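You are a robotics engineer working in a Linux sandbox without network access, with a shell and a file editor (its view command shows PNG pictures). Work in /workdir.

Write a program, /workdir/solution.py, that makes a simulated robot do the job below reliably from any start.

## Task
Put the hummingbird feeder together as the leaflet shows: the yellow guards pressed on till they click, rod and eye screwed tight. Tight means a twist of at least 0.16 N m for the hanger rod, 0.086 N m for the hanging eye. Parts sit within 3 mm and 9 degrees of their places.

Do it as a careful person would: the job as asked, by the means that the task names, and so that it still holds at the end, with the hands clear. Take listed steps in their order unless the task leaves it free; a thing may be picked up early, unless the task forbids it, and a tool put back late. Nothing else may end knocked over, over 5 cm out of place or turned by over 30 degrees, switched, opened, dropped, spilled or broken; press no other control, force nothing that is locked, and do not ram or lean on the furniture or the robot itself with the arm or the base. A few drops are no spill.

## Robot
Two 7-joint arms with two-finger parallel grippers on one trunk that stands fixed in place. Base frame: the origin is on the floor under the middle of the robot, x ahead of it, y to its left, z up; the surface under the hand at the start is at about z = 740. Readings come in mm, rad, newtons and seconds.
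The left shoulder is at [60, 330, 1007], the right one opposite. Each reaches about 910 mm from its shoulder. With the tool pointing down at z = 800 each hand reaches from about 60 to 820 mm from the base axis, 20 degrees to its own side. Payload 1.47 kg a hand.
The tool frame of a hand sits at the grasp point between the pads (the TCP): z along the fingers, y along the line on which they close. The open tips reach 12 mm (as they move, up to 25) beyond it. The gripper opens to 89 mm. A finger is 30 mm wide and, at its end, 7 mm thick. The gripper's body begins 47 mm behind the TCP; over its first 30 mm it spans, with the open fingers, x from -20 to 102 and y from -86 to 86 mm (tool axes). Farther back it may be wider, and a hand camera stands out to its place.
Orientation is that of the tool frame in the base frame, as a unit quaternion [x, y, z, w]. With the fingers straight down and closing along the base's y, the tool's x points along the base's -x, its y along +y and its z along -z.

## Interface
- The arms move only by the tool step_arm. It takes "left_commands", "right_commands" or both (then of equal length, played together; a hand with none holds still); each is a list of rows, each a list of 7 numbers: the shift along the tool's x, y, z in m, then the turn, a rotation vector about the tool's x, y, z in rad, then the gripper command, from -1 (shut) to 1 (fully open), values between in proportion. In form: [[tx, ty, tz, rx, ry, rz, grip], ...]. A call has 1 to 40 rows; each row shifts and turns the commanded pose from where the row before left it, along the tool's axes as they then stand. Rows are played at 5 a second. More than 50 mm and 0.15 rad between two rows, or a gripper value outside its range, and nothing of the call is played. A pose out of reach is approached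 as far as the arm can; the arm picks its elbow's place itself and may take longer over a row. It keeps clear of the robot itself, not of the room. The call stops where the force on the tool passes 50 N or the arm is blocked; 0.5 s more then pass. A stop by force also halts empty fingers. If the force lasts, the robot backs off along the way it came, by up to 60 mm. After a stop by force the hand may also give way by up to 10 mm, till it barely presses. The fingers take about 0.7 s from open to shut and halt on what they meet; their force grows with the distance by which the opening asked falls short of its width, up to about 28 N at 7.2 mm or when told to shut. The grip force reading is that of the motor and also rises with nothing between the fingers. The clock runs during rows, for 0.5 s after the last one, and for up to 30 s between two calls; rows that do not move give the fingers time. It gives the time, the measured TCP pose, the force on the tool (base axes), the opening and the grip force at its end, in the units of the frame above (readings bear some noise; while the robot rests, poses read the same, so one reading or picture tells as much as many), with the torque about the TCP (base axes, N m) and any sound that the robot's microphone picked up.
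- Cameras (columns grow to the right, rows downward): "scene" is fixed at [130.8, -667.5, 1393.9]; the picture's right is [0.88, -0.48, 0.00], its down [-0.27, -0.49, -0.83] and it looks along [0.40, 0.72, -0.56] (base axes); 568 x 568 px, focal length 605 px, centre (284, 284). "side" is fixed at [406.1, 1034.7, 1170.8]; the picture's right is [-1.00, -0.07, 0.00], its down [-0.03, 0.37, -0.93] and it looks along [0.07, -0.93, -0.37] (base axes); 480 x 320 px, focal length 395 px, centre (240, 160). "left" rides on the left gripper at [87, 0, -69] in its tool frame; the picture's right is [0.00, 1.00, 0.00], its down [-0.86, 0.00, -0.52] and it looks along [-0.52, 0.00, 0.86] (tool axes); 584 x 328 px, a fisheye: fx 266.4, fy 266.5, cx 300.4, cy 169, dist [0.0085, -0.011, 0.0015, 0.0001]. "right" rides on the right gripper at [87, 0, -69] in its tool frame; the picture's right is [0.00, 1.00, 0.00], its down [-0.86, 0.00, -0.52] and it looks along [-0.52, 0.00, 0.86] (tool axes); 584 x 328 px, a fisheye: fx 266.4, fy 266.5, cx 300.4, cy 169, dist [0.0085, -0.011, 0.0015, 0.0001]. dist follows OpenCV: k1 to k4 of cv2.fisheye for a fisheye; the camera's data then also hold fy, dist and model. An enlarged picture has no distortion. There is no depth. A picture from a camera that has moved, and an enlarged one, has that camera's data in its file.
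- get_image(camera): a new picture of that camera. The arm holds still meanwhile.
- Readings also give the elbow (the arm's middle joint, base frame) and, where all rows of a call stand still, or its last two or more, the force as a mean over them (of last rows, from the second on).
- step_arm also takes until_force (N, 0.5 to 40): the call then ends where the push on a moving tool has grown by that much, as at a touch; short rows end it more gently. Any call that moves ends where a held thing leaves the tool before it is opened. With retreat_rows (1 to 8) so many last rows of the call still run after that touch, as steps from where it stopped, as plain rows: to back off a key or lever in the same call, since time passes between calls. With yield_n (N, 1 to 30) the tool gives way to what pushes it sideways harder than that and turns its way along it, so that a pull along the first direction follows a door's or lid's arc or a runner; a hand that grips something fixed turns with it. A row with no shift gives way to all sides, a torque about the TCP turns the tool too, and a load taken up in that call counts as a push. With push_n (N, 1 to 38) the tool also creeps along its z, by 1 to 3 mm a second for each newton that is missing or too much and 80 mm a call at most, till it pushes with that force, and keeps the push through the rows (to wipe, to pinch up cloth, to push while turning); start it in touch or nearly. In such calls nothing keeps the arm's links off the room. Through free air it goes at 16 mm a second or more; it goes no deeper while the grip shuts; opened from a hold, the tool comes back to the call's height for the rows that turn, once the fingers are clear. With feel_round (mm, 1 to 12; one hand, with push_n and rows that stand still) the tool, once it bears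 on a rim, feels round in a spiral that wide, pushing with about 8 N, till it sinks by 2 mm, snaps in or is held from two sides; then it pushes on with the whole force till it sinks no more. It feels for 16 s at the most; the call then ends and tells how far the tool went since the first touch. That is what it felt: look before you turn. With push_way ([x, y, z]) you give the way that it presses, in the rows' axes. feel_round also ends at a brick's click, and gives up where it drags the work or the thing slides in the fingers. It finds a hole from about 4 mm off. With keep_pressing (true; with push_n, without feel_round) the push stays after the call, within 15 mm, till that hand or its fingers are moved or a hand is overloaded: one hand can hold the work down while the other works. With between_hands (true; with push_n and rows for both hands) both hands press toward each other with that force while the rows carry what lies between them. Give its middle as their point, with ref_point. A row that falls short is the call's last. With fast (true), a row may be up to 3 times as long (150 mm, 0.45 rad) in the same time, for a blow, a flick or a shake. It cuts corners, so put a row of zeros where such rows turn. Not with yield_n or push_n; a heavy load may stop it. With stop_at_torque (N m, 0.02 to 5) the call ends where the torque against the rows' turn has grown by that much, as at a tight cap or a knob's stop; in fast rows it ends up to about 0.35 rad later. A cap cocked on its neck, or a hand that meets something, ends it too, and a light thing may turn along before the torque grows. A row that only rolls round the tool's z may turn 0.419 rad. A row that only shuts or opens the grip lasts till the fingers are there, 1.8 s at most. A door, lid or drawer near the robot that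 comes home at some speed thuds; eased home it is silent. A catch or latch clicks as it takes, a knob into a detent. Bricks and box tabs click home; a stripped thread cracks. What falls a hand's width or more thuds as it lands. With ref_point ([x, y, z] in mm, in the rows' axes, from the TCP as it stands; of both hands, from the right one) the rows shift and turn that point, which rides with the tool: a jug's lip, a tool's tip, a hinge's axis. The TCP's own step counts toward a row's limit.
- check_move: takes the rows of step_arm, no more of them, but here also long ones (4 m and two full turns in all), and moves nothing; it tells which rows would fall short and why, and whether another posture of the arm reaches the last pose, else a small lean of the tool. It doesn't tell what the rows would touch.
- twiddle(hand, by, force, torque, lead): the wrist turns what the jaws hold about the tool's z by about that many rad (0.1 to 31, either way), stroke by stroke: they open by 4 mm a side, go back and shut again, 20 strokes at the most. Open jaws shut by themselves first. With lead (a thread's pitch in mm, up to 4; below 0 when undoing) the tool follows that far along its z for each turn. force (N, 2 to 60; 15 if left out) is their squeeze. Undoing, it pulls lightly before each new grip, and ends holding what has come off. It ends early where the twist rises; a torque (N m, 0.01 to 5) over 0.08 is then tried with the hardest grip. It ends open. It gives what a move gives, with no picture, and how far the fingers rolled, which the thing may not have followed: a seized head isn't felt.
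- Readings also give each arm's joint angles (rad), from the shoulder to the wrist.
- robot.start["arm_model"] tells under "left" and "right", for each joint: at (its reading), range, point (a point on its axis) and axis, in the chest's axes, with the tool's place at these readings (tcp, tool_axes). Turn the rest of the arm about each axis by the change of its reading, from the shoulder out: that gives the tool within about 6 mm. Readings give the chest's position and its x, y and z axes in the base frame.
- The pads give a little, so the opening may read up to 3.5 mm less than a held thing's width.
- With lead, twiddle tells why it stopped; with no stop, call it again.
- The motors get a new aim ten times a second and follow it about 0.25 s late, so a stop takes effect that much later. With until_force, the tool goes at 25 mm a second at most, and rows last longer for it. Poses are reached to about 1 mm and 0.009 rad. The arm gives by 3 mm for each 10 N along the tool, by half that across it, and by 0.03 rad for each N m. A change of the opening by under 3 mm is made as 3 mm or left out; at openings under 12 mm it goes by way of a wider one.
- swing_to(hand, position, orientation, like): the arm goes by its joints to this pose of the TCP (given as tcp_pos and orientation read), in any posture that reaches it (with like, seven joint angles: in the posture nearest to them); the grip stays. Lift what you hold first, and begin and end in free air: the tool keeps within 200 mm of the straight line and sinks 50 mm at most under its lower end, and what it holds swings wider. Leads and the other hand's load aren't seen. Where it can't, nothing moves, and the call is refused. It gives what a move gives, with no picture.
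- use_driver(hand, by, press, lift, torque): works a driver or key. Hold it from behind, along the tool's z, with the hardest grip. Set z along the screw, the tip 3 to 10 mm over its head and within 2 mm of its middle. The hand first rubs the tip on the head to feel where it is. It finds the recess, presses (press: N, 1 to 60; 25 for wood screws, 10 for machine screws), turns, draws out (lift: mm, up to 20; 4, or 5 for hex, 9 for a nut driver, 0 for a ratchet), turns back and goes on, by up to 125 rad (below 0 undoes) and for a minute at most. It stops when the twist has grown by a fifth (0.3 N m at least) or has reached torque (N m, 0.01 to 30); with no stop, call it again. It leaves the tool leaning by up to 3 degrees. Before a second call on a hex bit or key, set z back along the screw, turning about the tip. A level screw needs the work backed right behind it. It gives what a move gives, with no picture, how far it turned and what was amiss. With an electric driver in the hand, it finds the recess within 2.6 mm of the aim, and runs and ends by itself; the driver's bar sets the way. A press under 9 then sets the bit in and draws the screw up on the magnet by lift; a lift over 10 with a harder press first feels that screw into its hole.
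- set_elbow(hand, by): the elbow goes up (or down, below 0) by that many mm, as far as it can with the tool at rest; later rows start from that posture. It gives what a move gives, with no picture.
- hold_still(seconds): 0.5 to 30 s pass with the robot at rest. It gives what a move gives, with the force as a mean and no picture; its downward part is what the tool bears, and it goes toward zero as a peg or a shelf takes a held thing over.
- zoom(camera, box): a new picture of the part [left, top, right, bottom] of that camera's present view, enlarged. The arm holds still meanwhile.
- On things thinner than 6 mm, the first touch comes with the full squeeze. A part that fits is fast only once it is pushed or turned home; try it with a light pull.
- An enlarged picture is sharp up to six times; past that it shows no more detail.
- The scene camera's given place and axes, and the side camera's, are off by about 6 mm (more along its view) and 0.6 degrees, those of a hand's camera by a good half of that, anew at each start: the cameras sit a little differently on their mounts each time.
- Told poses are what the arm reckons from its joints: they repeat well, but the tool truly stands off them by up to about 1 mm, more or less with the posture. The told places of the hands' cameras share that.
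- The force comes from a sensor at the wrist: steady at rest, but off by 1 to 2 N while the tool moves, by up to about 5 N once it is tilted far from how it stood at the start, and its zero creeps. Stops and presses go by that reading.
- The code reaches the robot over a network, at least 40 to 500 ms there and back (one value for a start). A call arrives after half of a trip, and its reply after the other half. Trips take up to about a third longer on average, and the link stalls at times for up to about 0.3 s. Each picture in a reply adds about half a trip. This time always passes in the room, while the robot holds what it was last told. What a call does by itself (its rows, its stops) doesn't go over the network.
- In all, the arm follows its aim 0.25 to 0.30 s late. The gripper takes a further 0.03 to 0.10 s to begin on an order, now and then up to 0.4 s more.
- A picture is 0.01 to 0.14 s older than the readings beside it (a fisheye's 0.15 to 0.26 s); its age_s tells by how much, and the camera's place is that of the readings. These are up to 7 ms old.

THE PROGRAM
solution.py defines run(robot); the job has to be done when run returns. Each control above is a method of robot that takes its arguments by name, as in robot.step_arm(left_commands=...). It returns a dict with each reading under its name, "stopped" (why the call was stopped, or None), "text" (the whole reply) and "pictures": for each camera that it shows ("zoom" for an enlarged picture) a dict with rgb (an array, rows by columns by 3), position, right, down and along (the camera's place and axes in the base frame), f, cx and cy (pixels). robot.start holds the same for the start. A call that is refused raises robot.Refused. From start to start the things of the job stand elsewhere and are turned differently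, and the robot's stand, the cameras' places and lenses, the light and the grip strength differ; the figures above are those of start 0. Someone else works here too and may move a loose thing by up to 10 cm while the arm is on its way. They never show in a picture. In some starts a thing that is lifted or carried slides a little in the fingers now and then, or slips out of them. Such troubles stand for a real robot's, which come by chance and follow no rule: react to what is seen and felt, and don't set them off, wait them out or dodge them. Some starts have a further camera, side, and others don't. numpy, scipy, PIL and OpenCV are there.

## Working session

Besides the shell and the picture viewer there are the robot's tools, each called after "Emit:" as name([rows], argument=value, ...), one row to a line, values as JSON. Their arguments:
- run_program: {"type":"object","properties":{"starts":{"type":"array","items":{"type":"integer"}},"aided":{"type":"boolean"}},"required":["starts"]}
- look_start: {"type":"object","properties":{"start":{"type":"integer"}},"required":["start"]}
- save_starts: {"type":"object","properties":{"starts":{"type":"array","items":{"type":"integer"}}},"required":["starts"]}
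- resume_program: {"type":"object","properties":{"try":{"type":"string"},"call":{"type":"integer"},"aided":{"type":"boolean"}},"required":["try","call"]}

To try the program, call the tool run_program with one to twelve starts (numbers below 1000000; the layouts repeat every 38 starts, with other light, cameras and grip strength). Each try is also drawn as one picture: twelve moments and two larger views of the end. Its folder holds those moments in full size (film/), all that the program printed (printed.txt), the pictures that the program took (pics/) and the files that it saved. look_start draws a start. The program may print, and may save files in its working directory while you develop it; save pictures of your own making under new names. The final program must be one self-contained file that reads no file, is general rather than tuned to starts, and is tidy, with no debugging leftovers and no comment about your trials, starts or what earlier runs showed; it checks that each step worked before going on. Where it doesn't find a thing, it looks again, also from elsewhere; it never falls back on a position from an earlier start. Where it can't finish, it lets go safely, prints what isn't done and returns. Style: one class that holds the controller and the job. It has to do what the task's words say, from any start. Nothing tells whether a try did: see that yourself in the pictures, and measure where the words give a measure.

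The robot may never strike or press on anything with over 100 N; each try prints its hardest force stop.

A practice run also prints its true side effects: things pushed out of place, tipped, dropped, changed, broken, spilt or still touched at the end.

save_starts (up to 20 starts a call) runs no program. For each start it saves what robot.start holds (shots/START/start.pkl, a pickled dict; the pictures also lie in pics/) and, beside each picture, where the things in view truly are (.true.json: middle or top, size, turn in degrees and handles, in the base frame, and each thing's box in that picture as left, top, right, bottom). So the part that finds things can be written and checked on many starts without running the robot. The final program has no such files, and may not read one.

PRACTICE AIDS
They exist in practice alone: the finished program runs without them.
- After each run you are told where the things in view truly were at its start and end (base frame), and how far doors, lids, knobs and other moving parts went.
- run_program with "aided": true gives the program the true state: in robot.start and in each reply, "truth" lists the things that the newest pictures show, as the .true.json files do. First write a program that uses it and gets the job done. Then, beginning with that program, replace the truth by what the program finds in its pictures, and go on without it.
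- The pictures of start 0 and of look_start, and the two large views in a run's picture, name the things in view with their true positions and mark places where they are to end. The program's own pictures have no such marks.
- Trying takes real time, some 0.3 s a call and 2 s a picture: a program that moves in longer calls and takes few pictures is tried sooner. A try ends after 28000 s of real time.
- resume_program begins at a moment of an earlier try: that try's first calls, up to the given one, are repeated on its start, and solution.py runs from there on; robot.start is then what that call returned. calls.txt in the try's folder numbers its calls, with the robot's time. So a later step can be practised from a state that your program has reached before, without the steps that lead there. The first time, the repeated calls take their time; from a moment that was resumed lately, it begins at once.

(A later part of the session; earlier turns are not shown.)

```bash
cd /workdir && cat src/00_head.py src/10_geom.py src/15_parts.py src/20_cam.py
```

```text
"""Puts the hummingbird feeder together as its leaflet shows."""
import functools
import itertools
from types import SimpleNamespace as Record

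import cv2
import numpy as np
from scipy.optimize import least_squares
from scipy.spatial.transform import Rotation
# ---------------------------------------------------------------- geometry

UP = np.array([0.0, 0.0, 1.0])


def turn(axis, degrees):
    return cv2.Rodrigues(np.radians(degrees) * np.eye(3)['xyz'.index(axis)])[0]


def frame(place=(0, 0, 0), axes=None):
    T = np.eye(4)
    T[:3, 3] = place
    if axes is not None:
        T[:3, :3] = axes
    return T


def carry(T, points):
    return np.asarray(points, float) @ T[:3, :3].T + T[:3, 3]


def unit(v):
    v = np.asarray(v, float)
    return v / (np.linalg.norm(v, axis=-1, keepdims=True) + 1e-12)


def wrap(degrees, period=360.0):
    return (degrees + period / 2) % period - period / 2


def bearing(v):
    return float(np.degrees(np.arctan2(v[1], v[0])))


def heading(degrees):
    return turn('z', degrees)[:, 0]


def apart(a, b):
    return float(np.hypot(a[0] - b[0], a[1] - b[1]))


def lean(T):
    """Angle in degrees between a frame's z axis and the vertical."""
    return float(np.degrees(np.arccos(np.clip(T[2, 2], -1, 1))))


def nudge(T, step, axes=np.eye(3)):
    """A frame shifted by step[:3] and turned about its origin by the rotation vector step[3:], along axes."""
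    return frame(T[:3, 3] + axes @ step[:3], Rotation.from_rotvec(axes @ step[3:]).as_matrix() @ T[:3, :3])


def shifted(T, vector):
    return frame(T[:3, 3] + vector, T[:3, :3])


def raised(T, height):
    return shifted(T, UP * height)


def swung(T, centre, degrees):
    """A frame turned about the vertical through centre."""
    return frame(centre, turn('z', degrees)) @ frame(-centre) @ T


# ---------------------------------------------------------------- solids

def lathe(profile, colour=None, bore=0.0, T=np.eye(4), rims=None, petals=0.0):
    """A solid of revolution: (radius, height) pairs going up. rims lists those that are sharp; with
    petals, its outline is six arcs whose middles lie that far from the axis."""
    return Record(form='lathe', colour=colour, profile=np.array(profile, float), bore=bore, T=T, petals=petals,
                  rims=range(len(profile)) if rims is None else rims)


def block(low, high, colour=None, T=np.eye(4)):
    return Record(form='block', colour=colour, low=np.array(low, float), high=np.array(high, float), T=T)


def ring(radius, wire, colour, T):
    return Record(form='ring', colour=colour, radius=radius, wire=wire, T=T)


def spokes(count):
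    a = np.linspace(0, 2 * np.pi, count, endpoint=False)
    return a, np.stack([np.cos(a), np.sin(a), 0 * a], 1)


def scalloped(radius, petals, angle):
    off = (angle + np.pi / 6) % (np.pi / 3) - np.pi / 6
    return petals * np.cos(off) + np.sqrt(np.maximum((radius - petals) ** 2 - (petals * np.sin(off)) ** 2, 0))


def placed(solids, T):
    return [Record(**{**vars(solid), 'T': T @ solid.T}) for solid in solids]


def inside(solids, points):
    hit = np.zeros(points.shape[:-1], bool)
    for solid in solids:
        q = (points - solid.T[:3, 3]) @ solid.T[:3, :3]
        r = np.hypot(q[..., 0], q[..., 1])
        if solid.form == 'block':
            hit |= np.all((q > solid.low) & (q < solid.high), axis=-1)
        elif solid.form == 'ring':
            hit |= np.hypot(r - solid.radius, q[..., 2]) < 0.9 * solid.wire
        else:
            outer = np.interp(q[..., 2], solid.profile[:, 1], solid.profile[:, 0], left=-1, right=-1)
            if solid.petals:
                outer = (outer > 0) * scalloped(outer, solid.petals, np.arctan2(q[..., 1], q[..., 0]))
            hit |= (r < outer) & (r >= solid.bore)
    return hit


def skin(solid):
    """Points spread over a solid's surface."""
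    if solid.form == 'block':
        ticks = [np.linspace(a, b, 2 + int((b - a) / 6)) for a, b in zip(solid.low, solid.high)]
        return carry(solid.T, list(itertools.product(*ticks)))
    a, radial = spokes(36)
    if solid.form == 'ring':
        levels = [(solid.radius + solid.wire * x, solid.wire * z) for x, z, _ in spokes(4)[1]]
    else:
        levels = np.vstack([np.linspace(p, q, 2 + int((q[1] - p[1]) / 6))
                            for p, q in zip(solid.profile[:-1], solid.profile[1:])])
    petals = getattr(solid, 'petals', 0)
    return carry(solid.T, np.vstack([radial * (scalloped(r, petals, a)[:, None] if petals else r) + UP * z
                                     for r, z in levels]))


def solid_edges(solid, eye, gap):
    """Sharp edges and outlines of one solid seen from eye (its own frame): points, tangents, and a
    point just off each edge that lies in a neighbouring solid if the edge is only a seam."""
    out = []
    if solid.form == 'ring':
        _, radial = spokes(int(2 * np.pi * solid.radius / gap))
        along = np.cross(UP, radial)
        across = solid.wire * unit(np.cross(along, eye - solid.radius * radial))
        return [(p, along, p, p) for p in (solid.radius * radial + across, solid.radius * radial - across)]
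    if solid.form == 'block':
        for a, b, c in ((0, 1, 2), (1, 2, 0), (2, 0, 1)):
            n = max(2, int((solid.high[a] - solid.low[a]) / gap))
            for sb, sc in itertools.product((-1, 1), repeat=2):
                p = np.zeros((n, 3))
                p[:, a] = np.linspace(solid.low[a] + 0.7, solid.high[a] - 0.7, n)
                p[:, b] = solid.high[b] if sb > 0 else solid.low[b]
                p[:, c] = solid.high[c] if sc > 0 else solid.low[c]
                off = 0.3 * (sb * np.eye(3)[b] - sc * np.eye(3)[c])
                out.append((p, np.tile(np.eye(3)[a], (n, 1)), p + off, p - off))
        return out
    profile = solid.profile
    rims = [(*profile[i], 1) for i in solid.rims if profile[i, 0] > 0]
    if solid.bore:
        rims += [(solid.bore, profile[0, 1], -1), (solid.bore, profile[-1, 1], -1)]
    for r, z, side in rims:
        a, radial = spokes(int(np.clip(2 * np.pi * r / gap, 12, 120)))
        p = radial * (scalloped(r, solid.petals, a)[:, None] if solid.petals and side > 0 else r) + UP * z
        beside = p + 0.3 * side * radial + UP * (-0.1 if z == profile[-1, 1] else 0.1)
        out.append((p, unit(np.roll(p, -1, axis=0) - np.roll(p, 1, axis=0)), beside, beside))
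    for (r0, z0), (r1, z1) in zip(profile[:-1], profile[1:]):
        if z1 - z0 < 1.5 or solid.petals:
            continue
        cosine = (r0 + (r1 - r0) / (z1 - z0) * (eye[2] - z0)) / (np.hypot(eye[0], eye[1]) + 1e-9)
        if abs(cosine) >= 1:
            continue
        u = np.linspace(0, 1, max(2, int((z1 - z0) / gap)) + 2)[1:-1, None]
        for a in np.arctan2(eye[1], eye[0]) + np.array([-1, 1]) * np.arccos(cosine):
            radial = np.array([np.cos(a), np.sin(a), 0])
            low, high = radial * r0 + UP * z0, radial * r1 + UP * z1
            p = low + u * (high - low)
            out.append((p, np.tile(unit(high - low), (len(p), 1)), p + 0.3 * radial, p + 0.3 * radial))
    return out


def hidden(solids, points, eye):
    """Which points have a solid between them and the eye."""
    toward = unit(eye - points)
    hit = inside(solids, points[:, None] + toward[:, None] * np.geomspace(0.5, 110, 44)[None, :, None]).any(axis=1)
    for solid in solids:
        if solid.form == 'lathe':       # the samples above can pass through a thin plate
            axis = solid.T[:3, 2]
            run = (solid.profile[:, 1].mean() - (points - solid.T[:3, 3]) @ axis) / (toward @ axis + 1e-9)
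            hit |= (run > 3) & inside([solid], points + run[:, None] * toward)
    return hit


def visible_edges(solids, eye, gap, screens=()):
    """Points and tangents of the edges that show from eye; screens are further solids in the way."""
    pieces = []
    for solid in solids:
        for p, t, a, b in solid_edges(solid, (eye - solid.T[:3, 3]) @ solid.T[:3, :3], gap):
            pieces.append(np.hstack([carry(solid.T, p), t @ solid.T[:3, :3].T,
                                     carry(solid.T, a), carry(solid.T, b)]))
    p, t, a, b = np.split(np.vstack(pieces), 4, axis=1)
    keep = ~(inside(solids, a) | inside(solids, b))
    p, t = p[keep], t[keep]
    keep = ~hidden(list(solids) + list(screens), p, eye)
    return p[keep], t[keep]
# ---------------------------------------------------------------- the parts
# Each part's frame lies in the middle of its underside, z up its hole; a perch's arm runs along x,
# and the eye's ring faces along y. Lengths are in mm.

PORT_RADIUS, POST_RADIUS = 47.0, 78.0       # where the cover's round and square pegs stand
PLATE, HUB_TOP, PORT_TOP, POST_TOP = 4.0, 20.0, 24.0, 18.5
RIM, STUD_TOP = 35.7, 68.0
FLOWER_TOP, GUARD_TOP, MOAT_TOP, COLLAR_TOP, ROD_TOP = 10.0, 14.0, 24.0, 96.0, 129.0
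MAT_THICKNESS = 6.0
QUARTERS = [frame(axes=turn('z', 90 * k)) for k in range(4)]

UPRIGHT, LYING, UPSET = np.eye(3), turn('y', 90) @ turn('z', 90), turn('x', 180)


def kind_of_part(count, solids, beads, handles, rests, rights):
    """solids is its look; beads are the cylinders (x, y, bottom, top, radius) that it takes up;
    handles are (width, bottom, top, degrees between grips) of the stretches that can be gripped;
    rests are (attitude, degrees after which its look repeats, step) of the ways that it can lie;
    rights is the lean, in degrees, from which it safely falls back upright."""
    skins = [skin(solid) for solid in solids]
    points = np.vstack(skins + [np.zeros(3)])
    hulls = [skin(lathe([(r, low), (r, high)], T=frame([x, y, 0]))) for x, y, low, high, r in beads]
    return Record(count=count, solids=solids, skins=skins, points=points, hulls=hulls, colour=solids[0].colour,
                  middle=(points.min(axis=0) + points.max(axis=0)) / 2, beads=np.array(beads, float),
                  size=np.linalg.norm(np.ptp(points, axis=0)) / 2, handles=handles, rests=rests, rights=rights)


KINDS = {
    'basin': kind_of_part(
        1, [lathe([(82, RIM - 1), (82, RIM - 0.7)], 'white', bore=81.9, rims=[]),
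            lathe([(3.9, 35), (3.9, STUD_TOP - 1.6), (2.85, STUD_TOP)], 'yellow', rims=[2])],
        [(0, 0, 0, RIM, 82), (0, 0, RIM, STUD_TOP, 7)],
        [(7.8, 40, 66, 15)], [(UPRIGHT, 1, 1)], 8),
    'cover': kind_of_part(
        1, [lathe([(92, 0.6), (92, PLATE - 0.6)], 'red'), lathe([(14, PLATE), (14, HUB_TOP)], 'red', bore=4.5)]
        + [lathe([(3.9, PLATE), (3.9, PORT_TOP - 2), (3.25, PORT_TOP)], 'red', rims=[2],
                 T=T @ frame([PORT_RADIUS, 0, 0])) for T in QUARTERS]
        + [block([POST_RADIUS - 2.75, -2.75, PLATE], [POST_RADIUS + 2.75, 2.75, POST_TOP], 'red', T)
           for T in QUARTERS],
        [(0, 0, 0, PLATE, 92), (0, 0, PLATE, HUB_TOP, 14)]
        + [(*r * T[:2, 0], PLATE, top, 4) for T in QUARTERS
           for r, top in ((PORT_RADIUS, PORT_TOP), (POST_RADIUS, POST_TOP))],
        [(28, 7, HUB_TOP, 15)], [(UPRIGHT, 90, 5)], 8),
    'flower': kind_of_part(
        4, [lathe([(18, 0.4), (18, 7.4), (16.1, 9.4)], 'white', bore=4.45, petals=8)],
        [(0, 0, 0, FLOWER_TOP, 18)],
        [(34, 1.5, 8, 60)], [(UPRIGHT, 60, 12), (UPSET, 60, 12), (LYING, 360, 15)], 30),
    'guard': kind_of_part(
        4, [lathe([(8.47, 0), (8.47, 11.5), (5.95, GUARD_TOP)], 'yellow'),
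            lathe([(1.7, 14.1), (1.7, 14.11)], rims=[1]), lathe([(4.2, -0.11), (4.2, -0.1)], rims=[0])],
        [(0, 0, 0, GUARD_TOP, 8.5)],
        [(17, 2.5, 11.5, 15)], [(UPRIGHT, 1, 1), (UPSET, 1, 1), (LYING, 360, 15)], 22),
    'perch': kind_of_part(
        4, [block([-7.15, -7.15, 0], [7.15, 7.15, 14.4], 'black'), block([-3.25, -3.25, 14.5], [3.25, 3.25, 14.51]),
            block([6, -2.7, 0], [30.5, 2.7, 4.2], 'black'),
            lathe([(1, -22), (2.45, -20), (2.45, 20), (1, 22)], 'black', rims=[],
                  T=frame([31.3, 0, 2.45], turn('x', 90)))],
        [(0, 0, 0, 14.4, 9.5), (13, 0, 0, 5, 4), (22, 0, 0, 5, 4)] + [(31, y, 0, 5, 4) for y in range(-18, 19, 6)],
        [(14.4, 2.5, 14.4, 180), (14.4, 6, 14.4, 90)], [(UPRIGHT, 360, 8)], 18),
    'rod': kind_of_part(
        1, [lathe([(11.8, 0), (11.8, 20), (4.4, 25)], 'red'), lathe([(4.4, 25), (4.4, COLLAR_TOP - 2.5)], 'yellow'),
            lathe([(8.9, COLLAR_TOP - 2.5), (8.9, COLLAR_TOP)], 'yellow'),
            lathe([(2.95, COLLAR_TOP), (2.95, ROD_TOP - 1.2), (2, ROD_TOP)], 'yellow', rims=[2])],
        [(0, 0, 0, 25, 12), (0, 0, 93, COLLAR_TOP, 9)] + [(0, 0, z, z + 13, 5) for z in range(25, 117, 13)],
        [(6, 99, 128, 15), (23.6, 1, 20, 15)], [(UPRIGHT, 1, 1), (LYING, 360, 5)], 3),
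    'moat': kind_of_part(
        1, [lathe([(25, 0), (25, MOAT_TOP)], 'red', bore=22.4),
            lathe([(6.55, 0), (6.55, MOAT_TOP)], 'red', bore=3.45, rims=[1]), lathe([(23, 0.1), (23, 2.5)], rims=[])],
        [(0, 0, 0, MOAT_TOP, 25)],
        [(50, 6, MOAT_TOP, 15)], [(UPRIGHT, 1, 1), (UPSET, 1, 1), (LYING, 360, 15)], 30),
    'eye': kind_of_part(
        1, [lathe([(10.6, 0), (10.6, 16), (4.5, 20)], 'black', rims=[0, 1]),
            lathe([(3.15, -0.11), (3.15, -0.1)], rims=[0]), ring(11, 1.7, 'yellow', frame([0, 0, 29.3], turn('x', 90)))],
        [(0, 0, 0, 18, 10.7), (0, 0, 18, 42, 11)],
        [(3.4, 22, 41, 180), (21, 1, 16, 15)], [(LYING, 360, 10), (UPRIGHT, 180, 15)], 19),
}


def resting(kind, axes, place, ground):
    """The frame of a part that rests on the ground with these axes, its middle over place."""
    model = KINDS[kind]
    return frame([*(place[:2] - (axes @ model.middle)[:2]), ground - (model.points @ axes[2]).min()], axes)


def middle(part):
    return carry(part.T, KINDS[part.kind].middle)


def columns(kind, T):
    """The upright cylinders (x, y, bottom, top, radius) that hold a part with this frame."""
    x, y, low, high, radius = KINDS[kind].beads.T
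    centre, half = carry(T, np.stack([x, y, (low + high) / 2], 1)), (high - low) / 2
    cosine, sine = abs(T[2, 2]), np.hypot(T[0, 2], T[1, 2])
    rise = half * cosine + radius * sine
    return np.column_stack([centre[:, :2], centre[:, 2] - rise, centre[:, 2] + rise, np.hypot(radius, half * sine)])
# ---------------------------------------------------------------- pictures

def camera_axes(picture):
    return Rotation.from_matrix(np.array([picture['right'], picture['down'], picture['along']], float).T).as_matrix()


def make_view(picture, place, mount):
    """A picture with its camera, which is told to be at place. mount is the camera's true frame
    within its told one, or None while that isn't known."""
    told = frame(place, camera_axes(picture))
    return Record(rgb=np.asarray(picture['rgb']), told=told, T=told if mount is None else told @ mount,
                  f=picture['f'], centre=np.array([picture['cx'], picture['cy']], float) - 0.5,
                  dist=picture.get('dist'), rough=mount is None, tone=None, screens=[])


def project(view, points, T=None):
    T = view.T if T is None else T
    q = (np.asarray(points, float) - T[:3, 3]) @ T[:3, :3]
    if view.dist is None:
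        return view.centre + view.f * q[..., :2] / np.maximum(q[..., 2:], 1e-3)
    r = np.linalg.norm(q[..., :2], axis=-1, keepdims=True) + 1e-9
    a = np.arctan2(r, q[..., 2:])
    return view.centre + view.f * a * np.polyval([*view.dist[::-1], 1], a * a) * q[..., :2] / r


def sight(view, pixels):
    """Unit rays through pixels, in the base frame."""
    q = (np.asarray(pixels, float) - view.centre) / view.f
    r = np.linalg.norm(q, axis=-1, keepdims=True) + 1e-9
    a = np.arctan(r) if view.dist is None else r / np.polyval([*view.dist[::-1], 1], r * r)
    return np.concatenate([np.sin(a) * q / r, np.cos(a)], axis=-1) @ view.T[:3, :3].T


def on_level(view, pixels, z):
    ray = sight(view, pixels)
    return view.T[:3, 3] + ray * (z - view.T[2, 3]) / np.minimum(ray[..., 2:], -1e-3)


def in_picture(view, pixels, border=2):
    height, width = view.rgb.shape[:2]
    return np.all((pixels >= border) & (pixels <= np.array([width, height]) - 1 - border), axis=-1)


def all_pixels(view):
    return np.dstack(np.indices(view.rgb.shape[:2])[::-1])


def sample(image, pixels):
    flat = np.asarray(pixels, np.float32).reshape(-1, 2)
    rows = -(-len(flat) // 1000)
    grid = np.resize(flat, (rows, 1000, 2))
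    out = cv2.remap(image, grid, None, cv2.INTER_LINEAR, borderMode=cv2.BORDER_REPLICATE)
    return out.reshape(rows * 1000, -1)[:len(flat)].reshape(*np.shape(pixels)[:-1], -1)


def tone(view):
    """The picture as smoothed log colour, in which a change of hue counts for more than a shadow."""
    if view.tone is None:
        logs = np.log(cv2.GaussianBlur(view.rgb.astype(np.float32), (0, 0), 1.0) + 25)
        grey = logs.mean(axis=2, keepdims=True)
        view.tone = 2 * logs - 1.3 * grey
    return view.tone


def edge_normals(view, points, tangents):
    pixels = project(view, points)
    along = unit(project(view, points + 0.1 * tangents) - pixels)
    return pixels, np.stack([-along[:, 1], along[:, 0]], 1)


def nearest_edges(view, pixels, normals, span):
    """Along each normal, the offset in pixels of the best edge within span, and its strength."""
    offsets = np.arange(-int(span) - 2, int(span) + 3)
    line = sample(tone(view), pixels[:, None] + normals[:, None] * offsets[None, :, None])
    slope = np.linalg.norm(line[:, 2:] - line[:, :-2], axis=2)
    before, here, after = slope[:, :-2], slope[:, 1:-1], slope[:, 2:]
    offsets = offsets[2:-2]
    merit = ((here >= before) & (here > after)) * np.sqrt(here) * np.exp(-(offsets / span) ** 2 * 1.5)
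    best = merit.argmax(axis=1)
    before, here, after, merit = (a[np.arange(len(best)), best] for a in (before, here, after, merit))
    fraction = np.clip(0.5 * (before - after) / np.minimum(before - 2 * here + after, -1e-9), -0.5, 0.5)
    return offsets[best] + fraction, here * (merit > 0) * in_picture(view, pixels, span)


def edge_fit(views, place, guess, spread, spans=(1.6, 1.0, 0.6, 0.4), gap=1.2):
    """Refines the parameters guess so that a model's edges fall on those in the pictures.
    place(parameters, view) gives the solids, their frame and the camera's frame; spread is how far
    each parameter may be off; spans are the search widths in mm. Gives the parameters and the
    share of the edges that were met."""
    x, spread = np.array(guess, float), np.array(spread, float)
    steps = np.diag(spread * 1e-3)
    share = 0.0
    for stage, span in enumerate(spans):
        if stage in (0, len(spans) - 2):
            models = []
            for view in views:
                solids, T, camera = place(x, view)
                back = np.linalg.inv(T)
                models.append(visible_edges(solids, carry(back, camera[:3, 3]), gap, placed(view.screens, back)))
        for _ in range(3):
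            rows, misses, weights, met = [], [], [], []
            for view, (points, tangents) in zip(views, models):
                if len(points) < 8:
                    continue
                _, T, camera = place(x, view)
                seen = Record(**{**vars(view), 'T': camera, 'tone': tone(view)})
                pixels, normals = edge_normals(seen, carry(T, points), tangents @ T[:3, :3].T)
                scale = view.f / np.linalg.norm(carry(T, points).mean(axis=0) - camera[:3, 3])
                width = max(2.0, span * scale)
                offset, strength = nearest_edges(seen, pixels, normals, width)
                moved = [place(x + step, view) for step in steps]
                rows.append(np.stack([((project(view, carry(M, points), C) - pixels) * normals).sum(axis=1)
                                      for _, M, C in moved], 1) / (1e-3 * scale))
                misses.append(offset / scale)
                weights.append(np.clip(strength / 0.15, 0, 1) ** 2 / (1 + (offset / (0.4 * width)) ** 2) ** 2)
                met.append(((np.abs(offset) < max(1.0, 0.3 * scale)) & (strength > 0.035))[in_picture(view, pixels)])
            if not rows:
                return x, 0.0
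            J, miss, weight = np.vstack(rows), np.concatenate(misses), np.concatenate(weights)
            x = x + spread * np.linalg.solve(J.T @ (J * weight[:, None]) + np.eye(len(x)),
                                             J.T @ (miss * weight) - (x - guess) / spread)
            met = np.concatenate(met)
            share = float(met.sum() / max(len(met), 8))
    return x, share


def edge_field(view, shrink):
    """Edge direction (as a doubled angle) times a saturating strength, in a shrunken picture."""
    small = cv2.resize(tone(view), None, fx=shrink, fy=shrink, interpolation=cv2.INTER_AREA)
    gx, gy = (cv2.Sobel(small, cv2.CV_32F, dx, 1 - dx) / 4 for dx in (1, 0))
    field = np.dstack([(gx * gx - gy * gy).sum(axis=2), 2 * (gx * gy).sum(axis=2)])
    field /= (gx * gx + gy * gy).sum(axis=2, keepdims=True) + 0.07 ** 2
    return cv2.GaussianBlur(field, (0, 0), 0.8)


def edge_search(view, solids, frames, span, grain=0.45, normal=UP, gap=1.5):
    """Slides the model's edges over the picture, by up to span mm from each of the frames and across
    normal. Gives (score, frame) for each, the best first."""
    scale = view.f / np.linalg.norm(frames[0][:3, 3] - view.T[:3, 3])
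    shrink = min(1.0, 1 / (scale * grain))
    reach = int(np.ceil(span * scale * shrink))
    field = cv2.copyMakeBorder(edge_field(view, shrink), *[reach] * 4, cv2.BORDER_CONSTANT)
    found = []
    for T in frames:
        back = np.linalg.inv(T)
        points, tangents = visible_edges(solids, carry(back, view.T[:3, 3]), gap, placed(view.screens, back))
        points = carry(T, points)
        pixels, normals = edge_normals(view, points, tangents @ T[:3, :3].T)
        seen = in_picture(view, pixels, 2 / shrink)
        if seen.sum() < 12:
            found.append((0.0, T))
            continue
        cells = np.round((pixels[seen] + 0.5) * shrink - 0.5).astype(int)
        (nx, ny), low, high = normals[seen].T, cells.min(axis=0), cells.max(axis=0)
        stencil = np.zeros((*(high - low + 1)[::-1], 2), np.float32)
        np.add.at(stencil, tuple((cells - low).T[::-1]), np.stack([nx * nx - ny * ny, 2 * nx * ny], 1))
        window = field[low[1]:high[1] + 2 * reach + 1, low[0]:high[0] + 2 * reach + 1]
        _, score, _, where = cv2.minMaxLoc(cv2.matchTemplate(window, stencil, cv2.TM_CCORR))
        middle = points[seen].mean(axis=0)
        ray = sight(view, project(view, middle) + (np.array(where) - reach) / shrink)
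        shift = view.T[:3, 3] + ray * ((middle - view.T[:3, 3]) @ normal) / (ray @ normal) - middle
        found.append((score / (seen.sum() + 8), frame(T[:3, 3] + shift, T[:3, :3])))
    return sorted(found, key=lambda pair: -pair[0])
```

```bash
cd /workdir && cat src/30_find.py src/40_hand.py
```

```text
# ---------------------------------------------------------------- finding parts

def mat_colour(view):
    """The mat's colour straight below the camera, or None where it hardly shows there."""
    r, g, b = view.rgb[sight(view, all_pixels(view))[..., 2] < -0.85].T + 4.0
    teal = (g > 1.15 * r) & (b > 1.05 * r) & (g > 40)
    return np.median(np.stack([r[teal], g[teal], b[teal]]), axis=1) if teal.sum() > 3000 else None


def colour_masks(view, mat):
    """Which pixels have which colour, judged against the mat's so that the light doesn't matter."""
    r, g, b = np.moveaxis(np.log((cv2.GaussianBlur(view.rgb.astype(np.float32), (0, 0), 0.8) + 4) / mat), 2, 0)
    warmth, yellowness = r - g, g - b
    red = warmth > 0.7 + 0.9 * np.maximum(yellowness, 0)
    yellow = (yellowness > 0.35) & (yellowness > 1.9 * (warmth - 0.25)) & (g > -1.6)
    grey = (warmth > 0.2) & (warmth < 0.47) & (yellowness < 0.16)
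    black = (grey & (g < -0.45)) | ((g < -0.9) & (warmth > 0.1) & (warmth < 0.5)) | (g < -1.5)
    return {'red': red, 'yellow': yellow, 'white': grey & (g > -0.35), 'black': black & ~red & ~yellow,
            'mat': (warmth < 0.2) & (np.abs(yellowness) < 0.2) & (g > -1.3)}


def paint(view, clouds, grow=0):
    """The pixels covered by the convex hulls of these clouds of points."""
    mask = np.zeros(view.rgb.shape[:2], np.uint8)
    for points in clouds:
        pixels = np.clip(project(view, points), -4000, 4000)
        cv2.fillConvexPoly(mask, cv2.convexHull(np.round(pixels * 4).astype(np.int32)), 1, shift=2)
    return (cv2.dilate(mask, np.ones((2 * grow + 1,) * 2, np.uint8)) if grow else mask) > 0


def outline(view, kind, T):
    """The pixels that a part covers with its main colour."""
    model = KINDS[kind]
    return paint(view, [carry(T, points) for solid, points in zip(model.solids, model.skins)
                        if solid.colour == model.colour])


def surroundings(view, part, margin):
    """The pixels within margin mm of all that a part takes up."""
    grow = int(np.ceil(margin * view.f / np.linalg.norm(middle(part) - view.T[:3, 3])))
    return paint(view, [carry(part.T, hull) for hull in KINDS[part.kind].hulls], grow)


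def overlap(view, masks, kind, T):
    """How well a part's outline and the patch of its colour there agree, from 0 to 1."""
    colour = KINDS[kind].colour
    others = [carry(T, points) for solid, points in zip(KINDS[kind].solids, KINDS[kind].skins)
              if solid.colour not in (colour, None)]
    open_view = masks['table'] & ~paint(view, others + [skin(screen) for screen in view.screens])
    drawn = outline(view, kind, T) & open_view
    _, labels = cv2.connectedComponents((masks[colour] & open_view).astype(np.uint8))
    patch = np.isin(labels, np.unique(labels[drawn])) & (labels > 0)
    return (drawn & patch).sum() / max((drawn | patch).sum(), 1)


def refine(view, solids, frames, span, spread, axes=np.eye(3), normal=UP):
    """The frame, near one of frames, at which a model fits a picture best, and how well it does. It is
    sought within span across normal; spread is how far it may then be off, along and about axes."""
    T = edge_search(view, solids, frames, span, normal=normal)[0][1]
    height, eye = T[2, 3], view.T[:3, 3]
    if view.rough:      # the camera may stand nearer or farther than told
        depths = [shifted(T, unit(T[:3, 3] - eye) * depth) for depth in range(-16, 17, 4)]
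        T, spread = edge_search(view, solids, depths, 3)[0][1], (3, 3, 3, *spread[3:])
    step, share = edge_fit([view], lambda x, seen: (solids, nudge(T, x, axes), seen.T), np.zeros(6), spread)
    T = nudge(T, step, axes)
    if view.rough:
        T = shifted(T, (T[:3, 3] - eye) * (height - T[2, 3]) / (T[2, 3] - eye[2]))
    return T, share


def freedom(T, level=True):
    """How far a resting part's place and turn may be off a first guess, in mm and rad."""
    if not level:
        return (2, 2, 3, 0.15, 0.15, 0.15)
    return (2, 2, 0.05, 1e-5, 1e-5, 0.1) if abs(T[2, 2]) > 0.99 else (2, 2, 0.5, 0.02, 0.02, 0.1)


def kinds_for(colour, area):
    """The kinds of part that a patch of this colour and area (mm²) may belong to."""
    if area > 6000:
        return {'white': ['basin'], 'red': ['cover']}.get(colour, [])
    return {'white': ['flower'], 'red': ['moat', 'rod'], 'yellow': ['guard'], 'black': ['perch', 'eye']}[colour]


def identify(view, masks, kinds, ray, beds, level):
    """The kind, frame and quality of the part that best explains what lies along a ray. beds are the
    (height, tilt) with which it may rest there."""
    best = (None, None, 0.0)
    for kind in kinds:
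        model = KINDS[kind]
        body = np.vstack([points for solid, points in zip(model.solids, model.skins) if solid.colour == model.colour])
        body = (body.min(axis=0) + body.max(axis=0)) / 2 if kind != 'basin' else UP * RIM
        for (rank, (attitude, period, step)), (ground, tilt) in itertools.product(enumerate(model.rests), beds):
            frames = []
            for yaw in range(0, period, step):
                T = resting(kind, tilt @ turn('z', yaw) @ attitude, np.zeros(3), ground)
                centre = carry(T, body)
                T[:3, 3] += view.T[:3, 3] + ray * (centre[2] - view.T[2, 3]) / ray[2] - centre
                frames.append(T)
            T, share = refine(view, model.solids, frames, min(8 + model.size / 2, 45), freedom(frames[0], level))
            quality = share * overlap(view, masks, kind, T) * (0.85 if rank else 1.0)
            if quality > best[2]:
                best = (kind, T, quality)
            if quality > 0.65:
                return best
    return best
# ---------------------------------------------------------------- the hands

HANDS = ('left', 'right')
FULLY_OPEN = 88.8
PAD_HALF, PAD_LENGTH = 15.0, 35.0
TOOL_LENGTH, WRIST_OFFSET, ARM_REACH = 247.0, 76.0, 634.0
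SENSOR = np.array([0.0, 0.0, -148.0])       # the force sensor's place in the tool's frame
ROLL_RANGE = 150.0          # degrees that the hand may turn either way from facing away from its shoulder
EASY_POSTURE = [0.0, 0.2, 0.0, 1.5, 0.0, 1.3, 0.0]      # joint angles with the elbow up


def tool_axes(yaw, pitch=0.0):
    """Fingers down, the camera standing out toward yaw; a pitch above 0 raises the camera."""
    return turn('z', yaw) @ np.diag([1.0, -1.0, -1.0]) @ turn('y', pitch)


def rolled(T, degrees):
    """A tool's pose turned about its own z axis; anticlockwise from above where it points down."""
    return T @ frame(axes=turn('z', -degrees))


def tool_swing(T):
    """The rotation vector that leans a tool off the vertical."""
    axis = np.cross(-UP, T[:3, 2])
    return unit(axis) * np.arctan2(np.linalg.norm(axis), -T[2, 2])


def tool_yaw(T):
    """A tool's yaw once its swing is taken out."""
    return bearing(T[:2, 0] + T[:2, 2] * T[2, 0] / (1 - T[2, 2]))


def tip_reach(opening):
    """How far the fingertips stand beyond the TCP."""
    return np.sqrt(55.0 ** 2 - (opening / 2 - 9) ** 2) - 29.9


def finger_solids(opening):
    half, tip = opening / 2, tip_reach(opening)
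    return [block([-16.5, min(side * (half + a), side * (half + b)), -47],
                  [16.5, max(side * (half + a), side * (half + b)), tip - back])
            for side in (-1, 1) for a, b, back in ((-0.5, 10, -1.5), (9, 18, 9), (17, 34, 40))]


@functools.lru_cache(None)
def hand_balls(opening):
    """Balls (x, y, z, radius) in the tool's frame that outline the gripper, its camera and the wrist."""
    half, tip = opening / 2, tip_reach(opening)
    balls = [(x, side * (half + out), tip - back, 0) for x in np.linspace(-PAD_HALF, PAD_HALF, 7) for side in (-1, 1)
             for out, back in ((0, 0), (4, 0), (7.5, 0), (9, 11), (16, 17), (17, 33), (30, 40), (41, 50))]
    balls += [(x, y, -57, 10) for x in (-10, 10) for y in np.linspace(-half - 32, half + 32, 9)]
    balls += [(x, y, z, 10) for x in (30, 50, 70, 92) for y in (-25, 0, 25) for z in (-57, -85)]
    balls += [(0, 0, -115, 44), (0, 0, -150, 50), (0, 0, -190, 55), (0, 0, -240, 68)]
    return np.array(balls, float)


def hand_columns(T, opening):
    balls = hand_balls(round(opening))
    centre, radius = carry(T, balls[:, :3]), balls[:, 3]
    return np.column_stack([centre[:, :2], centre[:, 2] - radius, centre[:, 2] + radius, radius])


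def gaps(movers, standing):
    """For each pair of a moving and a standing column: the gap sideways, and that from above."""
    sideways = np.hypot(movers[:, None, 0] - standing[:, 0], movers[:, None, 1] - standing[:, 1])
    return sideways - movers[:, None, 4] - standing[:, 4], movers[:, None, 2] - standing[:, 3]


def clearance(movers, standing):
    """The least gap between two sets of columns; one from above counts more, as heights are better known."""
    sideways, above = gaps(movers, standing)
    return np.maximum(sideways, 5 * above).min(initial=100.0)


def jaw_opening(width):
    """The opening with which to come at a thing of this width."""
    return min(FULLY_OPEN, max(width + 12, 20))


def grips(part, ground, pitches):
    """Ways to grip a resting part with the jaws closing level, whatever is around it. hold is the
    tool's frame within the part's, and pinch the point of its axis between the pads; the cost grows
    with the pitch and with a grip near a pad's edge."""
    model, axis, back = KINDS[part.kind], part.T[:3, 2], np.linalg.inv(part.T)
    points = carry(part.T, model.points)
    standing = abs(axis[2]) > 0.7
    found = []
    for rank, (width, low, high, step) in enumerate(model.handles):
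        line = carry(part.T, UP * np.arange(low, high + 0.1, 0.5)[:, None])
        if standing:
            yaws, tips = bearing(part.T[:, 0]) + np.arange(0, 360, step), line[:, 2].min()
        elif step <= 60:
            yaws, tips = bearing(axis) + np.array([0, 180]), line[:, 2].min() - 9
        else:
            continue
        tip, tips = tip_reach(width), max(tips, ground + 1.0)
        for pitch, shift in itertools.product(pitches, np.arange(-24, 25, 2)):
            for index, yaw in enumerate(yaws):
                axes = tool_axes(yaw, pitch)
                T = frame(line.mean(axis=0) + shift * heading(yaw) - tip * axes[:, 2], axes)
                T[2, 3] += tips - (T[2, 3] + tip * axes[2, 2] - PAD_HALF * abs(axes[2, 0]))
                if index == 0 or step > 60 or not standing:
                    x, _, z = ((line - T[:3, 3]) @ axes).T
                    held = (np.abs(x) < PAD_HALF) & (z < tip) & (z > tip - PAD_LENGTH)
                    sound = held.sum() >= 7 and fits_between_jaws((points - T[:3, 3]) @ axes, width)
                    cost = sound and (rank + abs(pitch) / 12 + abs(x[held].mean()) / 5 + 20 / held.sum())
                if sound:
                    found.append(Record(hold=back @ T, pinch=carry(back, line[held].mean(axis=0)), handle=rank,
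                                        width=width, cost=cost))
    return sorted(found, key=lambda grip: grip.cost)


def fits_between_jaws(points, width):
    """Whether a part's points (in the tool's frame) keep out of the closing fingers and the palm."""
    x, y, z = np.abs(points[:, 0]), np.abs(points[:, 1]), points[:, 2]
    behind = tip_reach(width) - z
    outer = jaw_opening(width) / 2 + np.interp(behind, [0, 11, 17, 33, 50], [9, 10, 17, 18, 42])
    fingers = (x < PAD_HALF + 1.5) & (behind > -1) & (y > width / 2 + 1.8) & (y < outer)
    palm = (z < -41) & (points[:, 0] > -26) & (points[:, 0] < 106) & (y < 60)
    return not (fingers | palm).any()


def landings(kind, choices, wanted, play):
    """Those grips with which the wrist can tip a part to within play degrees of the wanted lean and
    set it down; landing is the tool's pose for that, with the part over the origin."""
    for grip in choices:
        best = None
        for pitch in range(-30, 67, 3):
            axes = tool_axes(0, pitch) @ grip.hold[:3, :3].T
            off = abs(lean(axes) - wanted)
            if off <= play:
                T = resting(kind, axes, np.zeros(3), 0.0) @ grip.hold
                drop = max(0.0, 1.2 - hand_columns(T, grip.width)[:, 2].min())
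                cost = grip.cost + off / 6 + drop + abs(pitch) / 15
                if drop < 8 and (best is None or cost < best.cost):
                    best = Record(**{**vars(grip), 'cost': cost, 'landing': raised(T, drop)})
        if best:
            yield best
```

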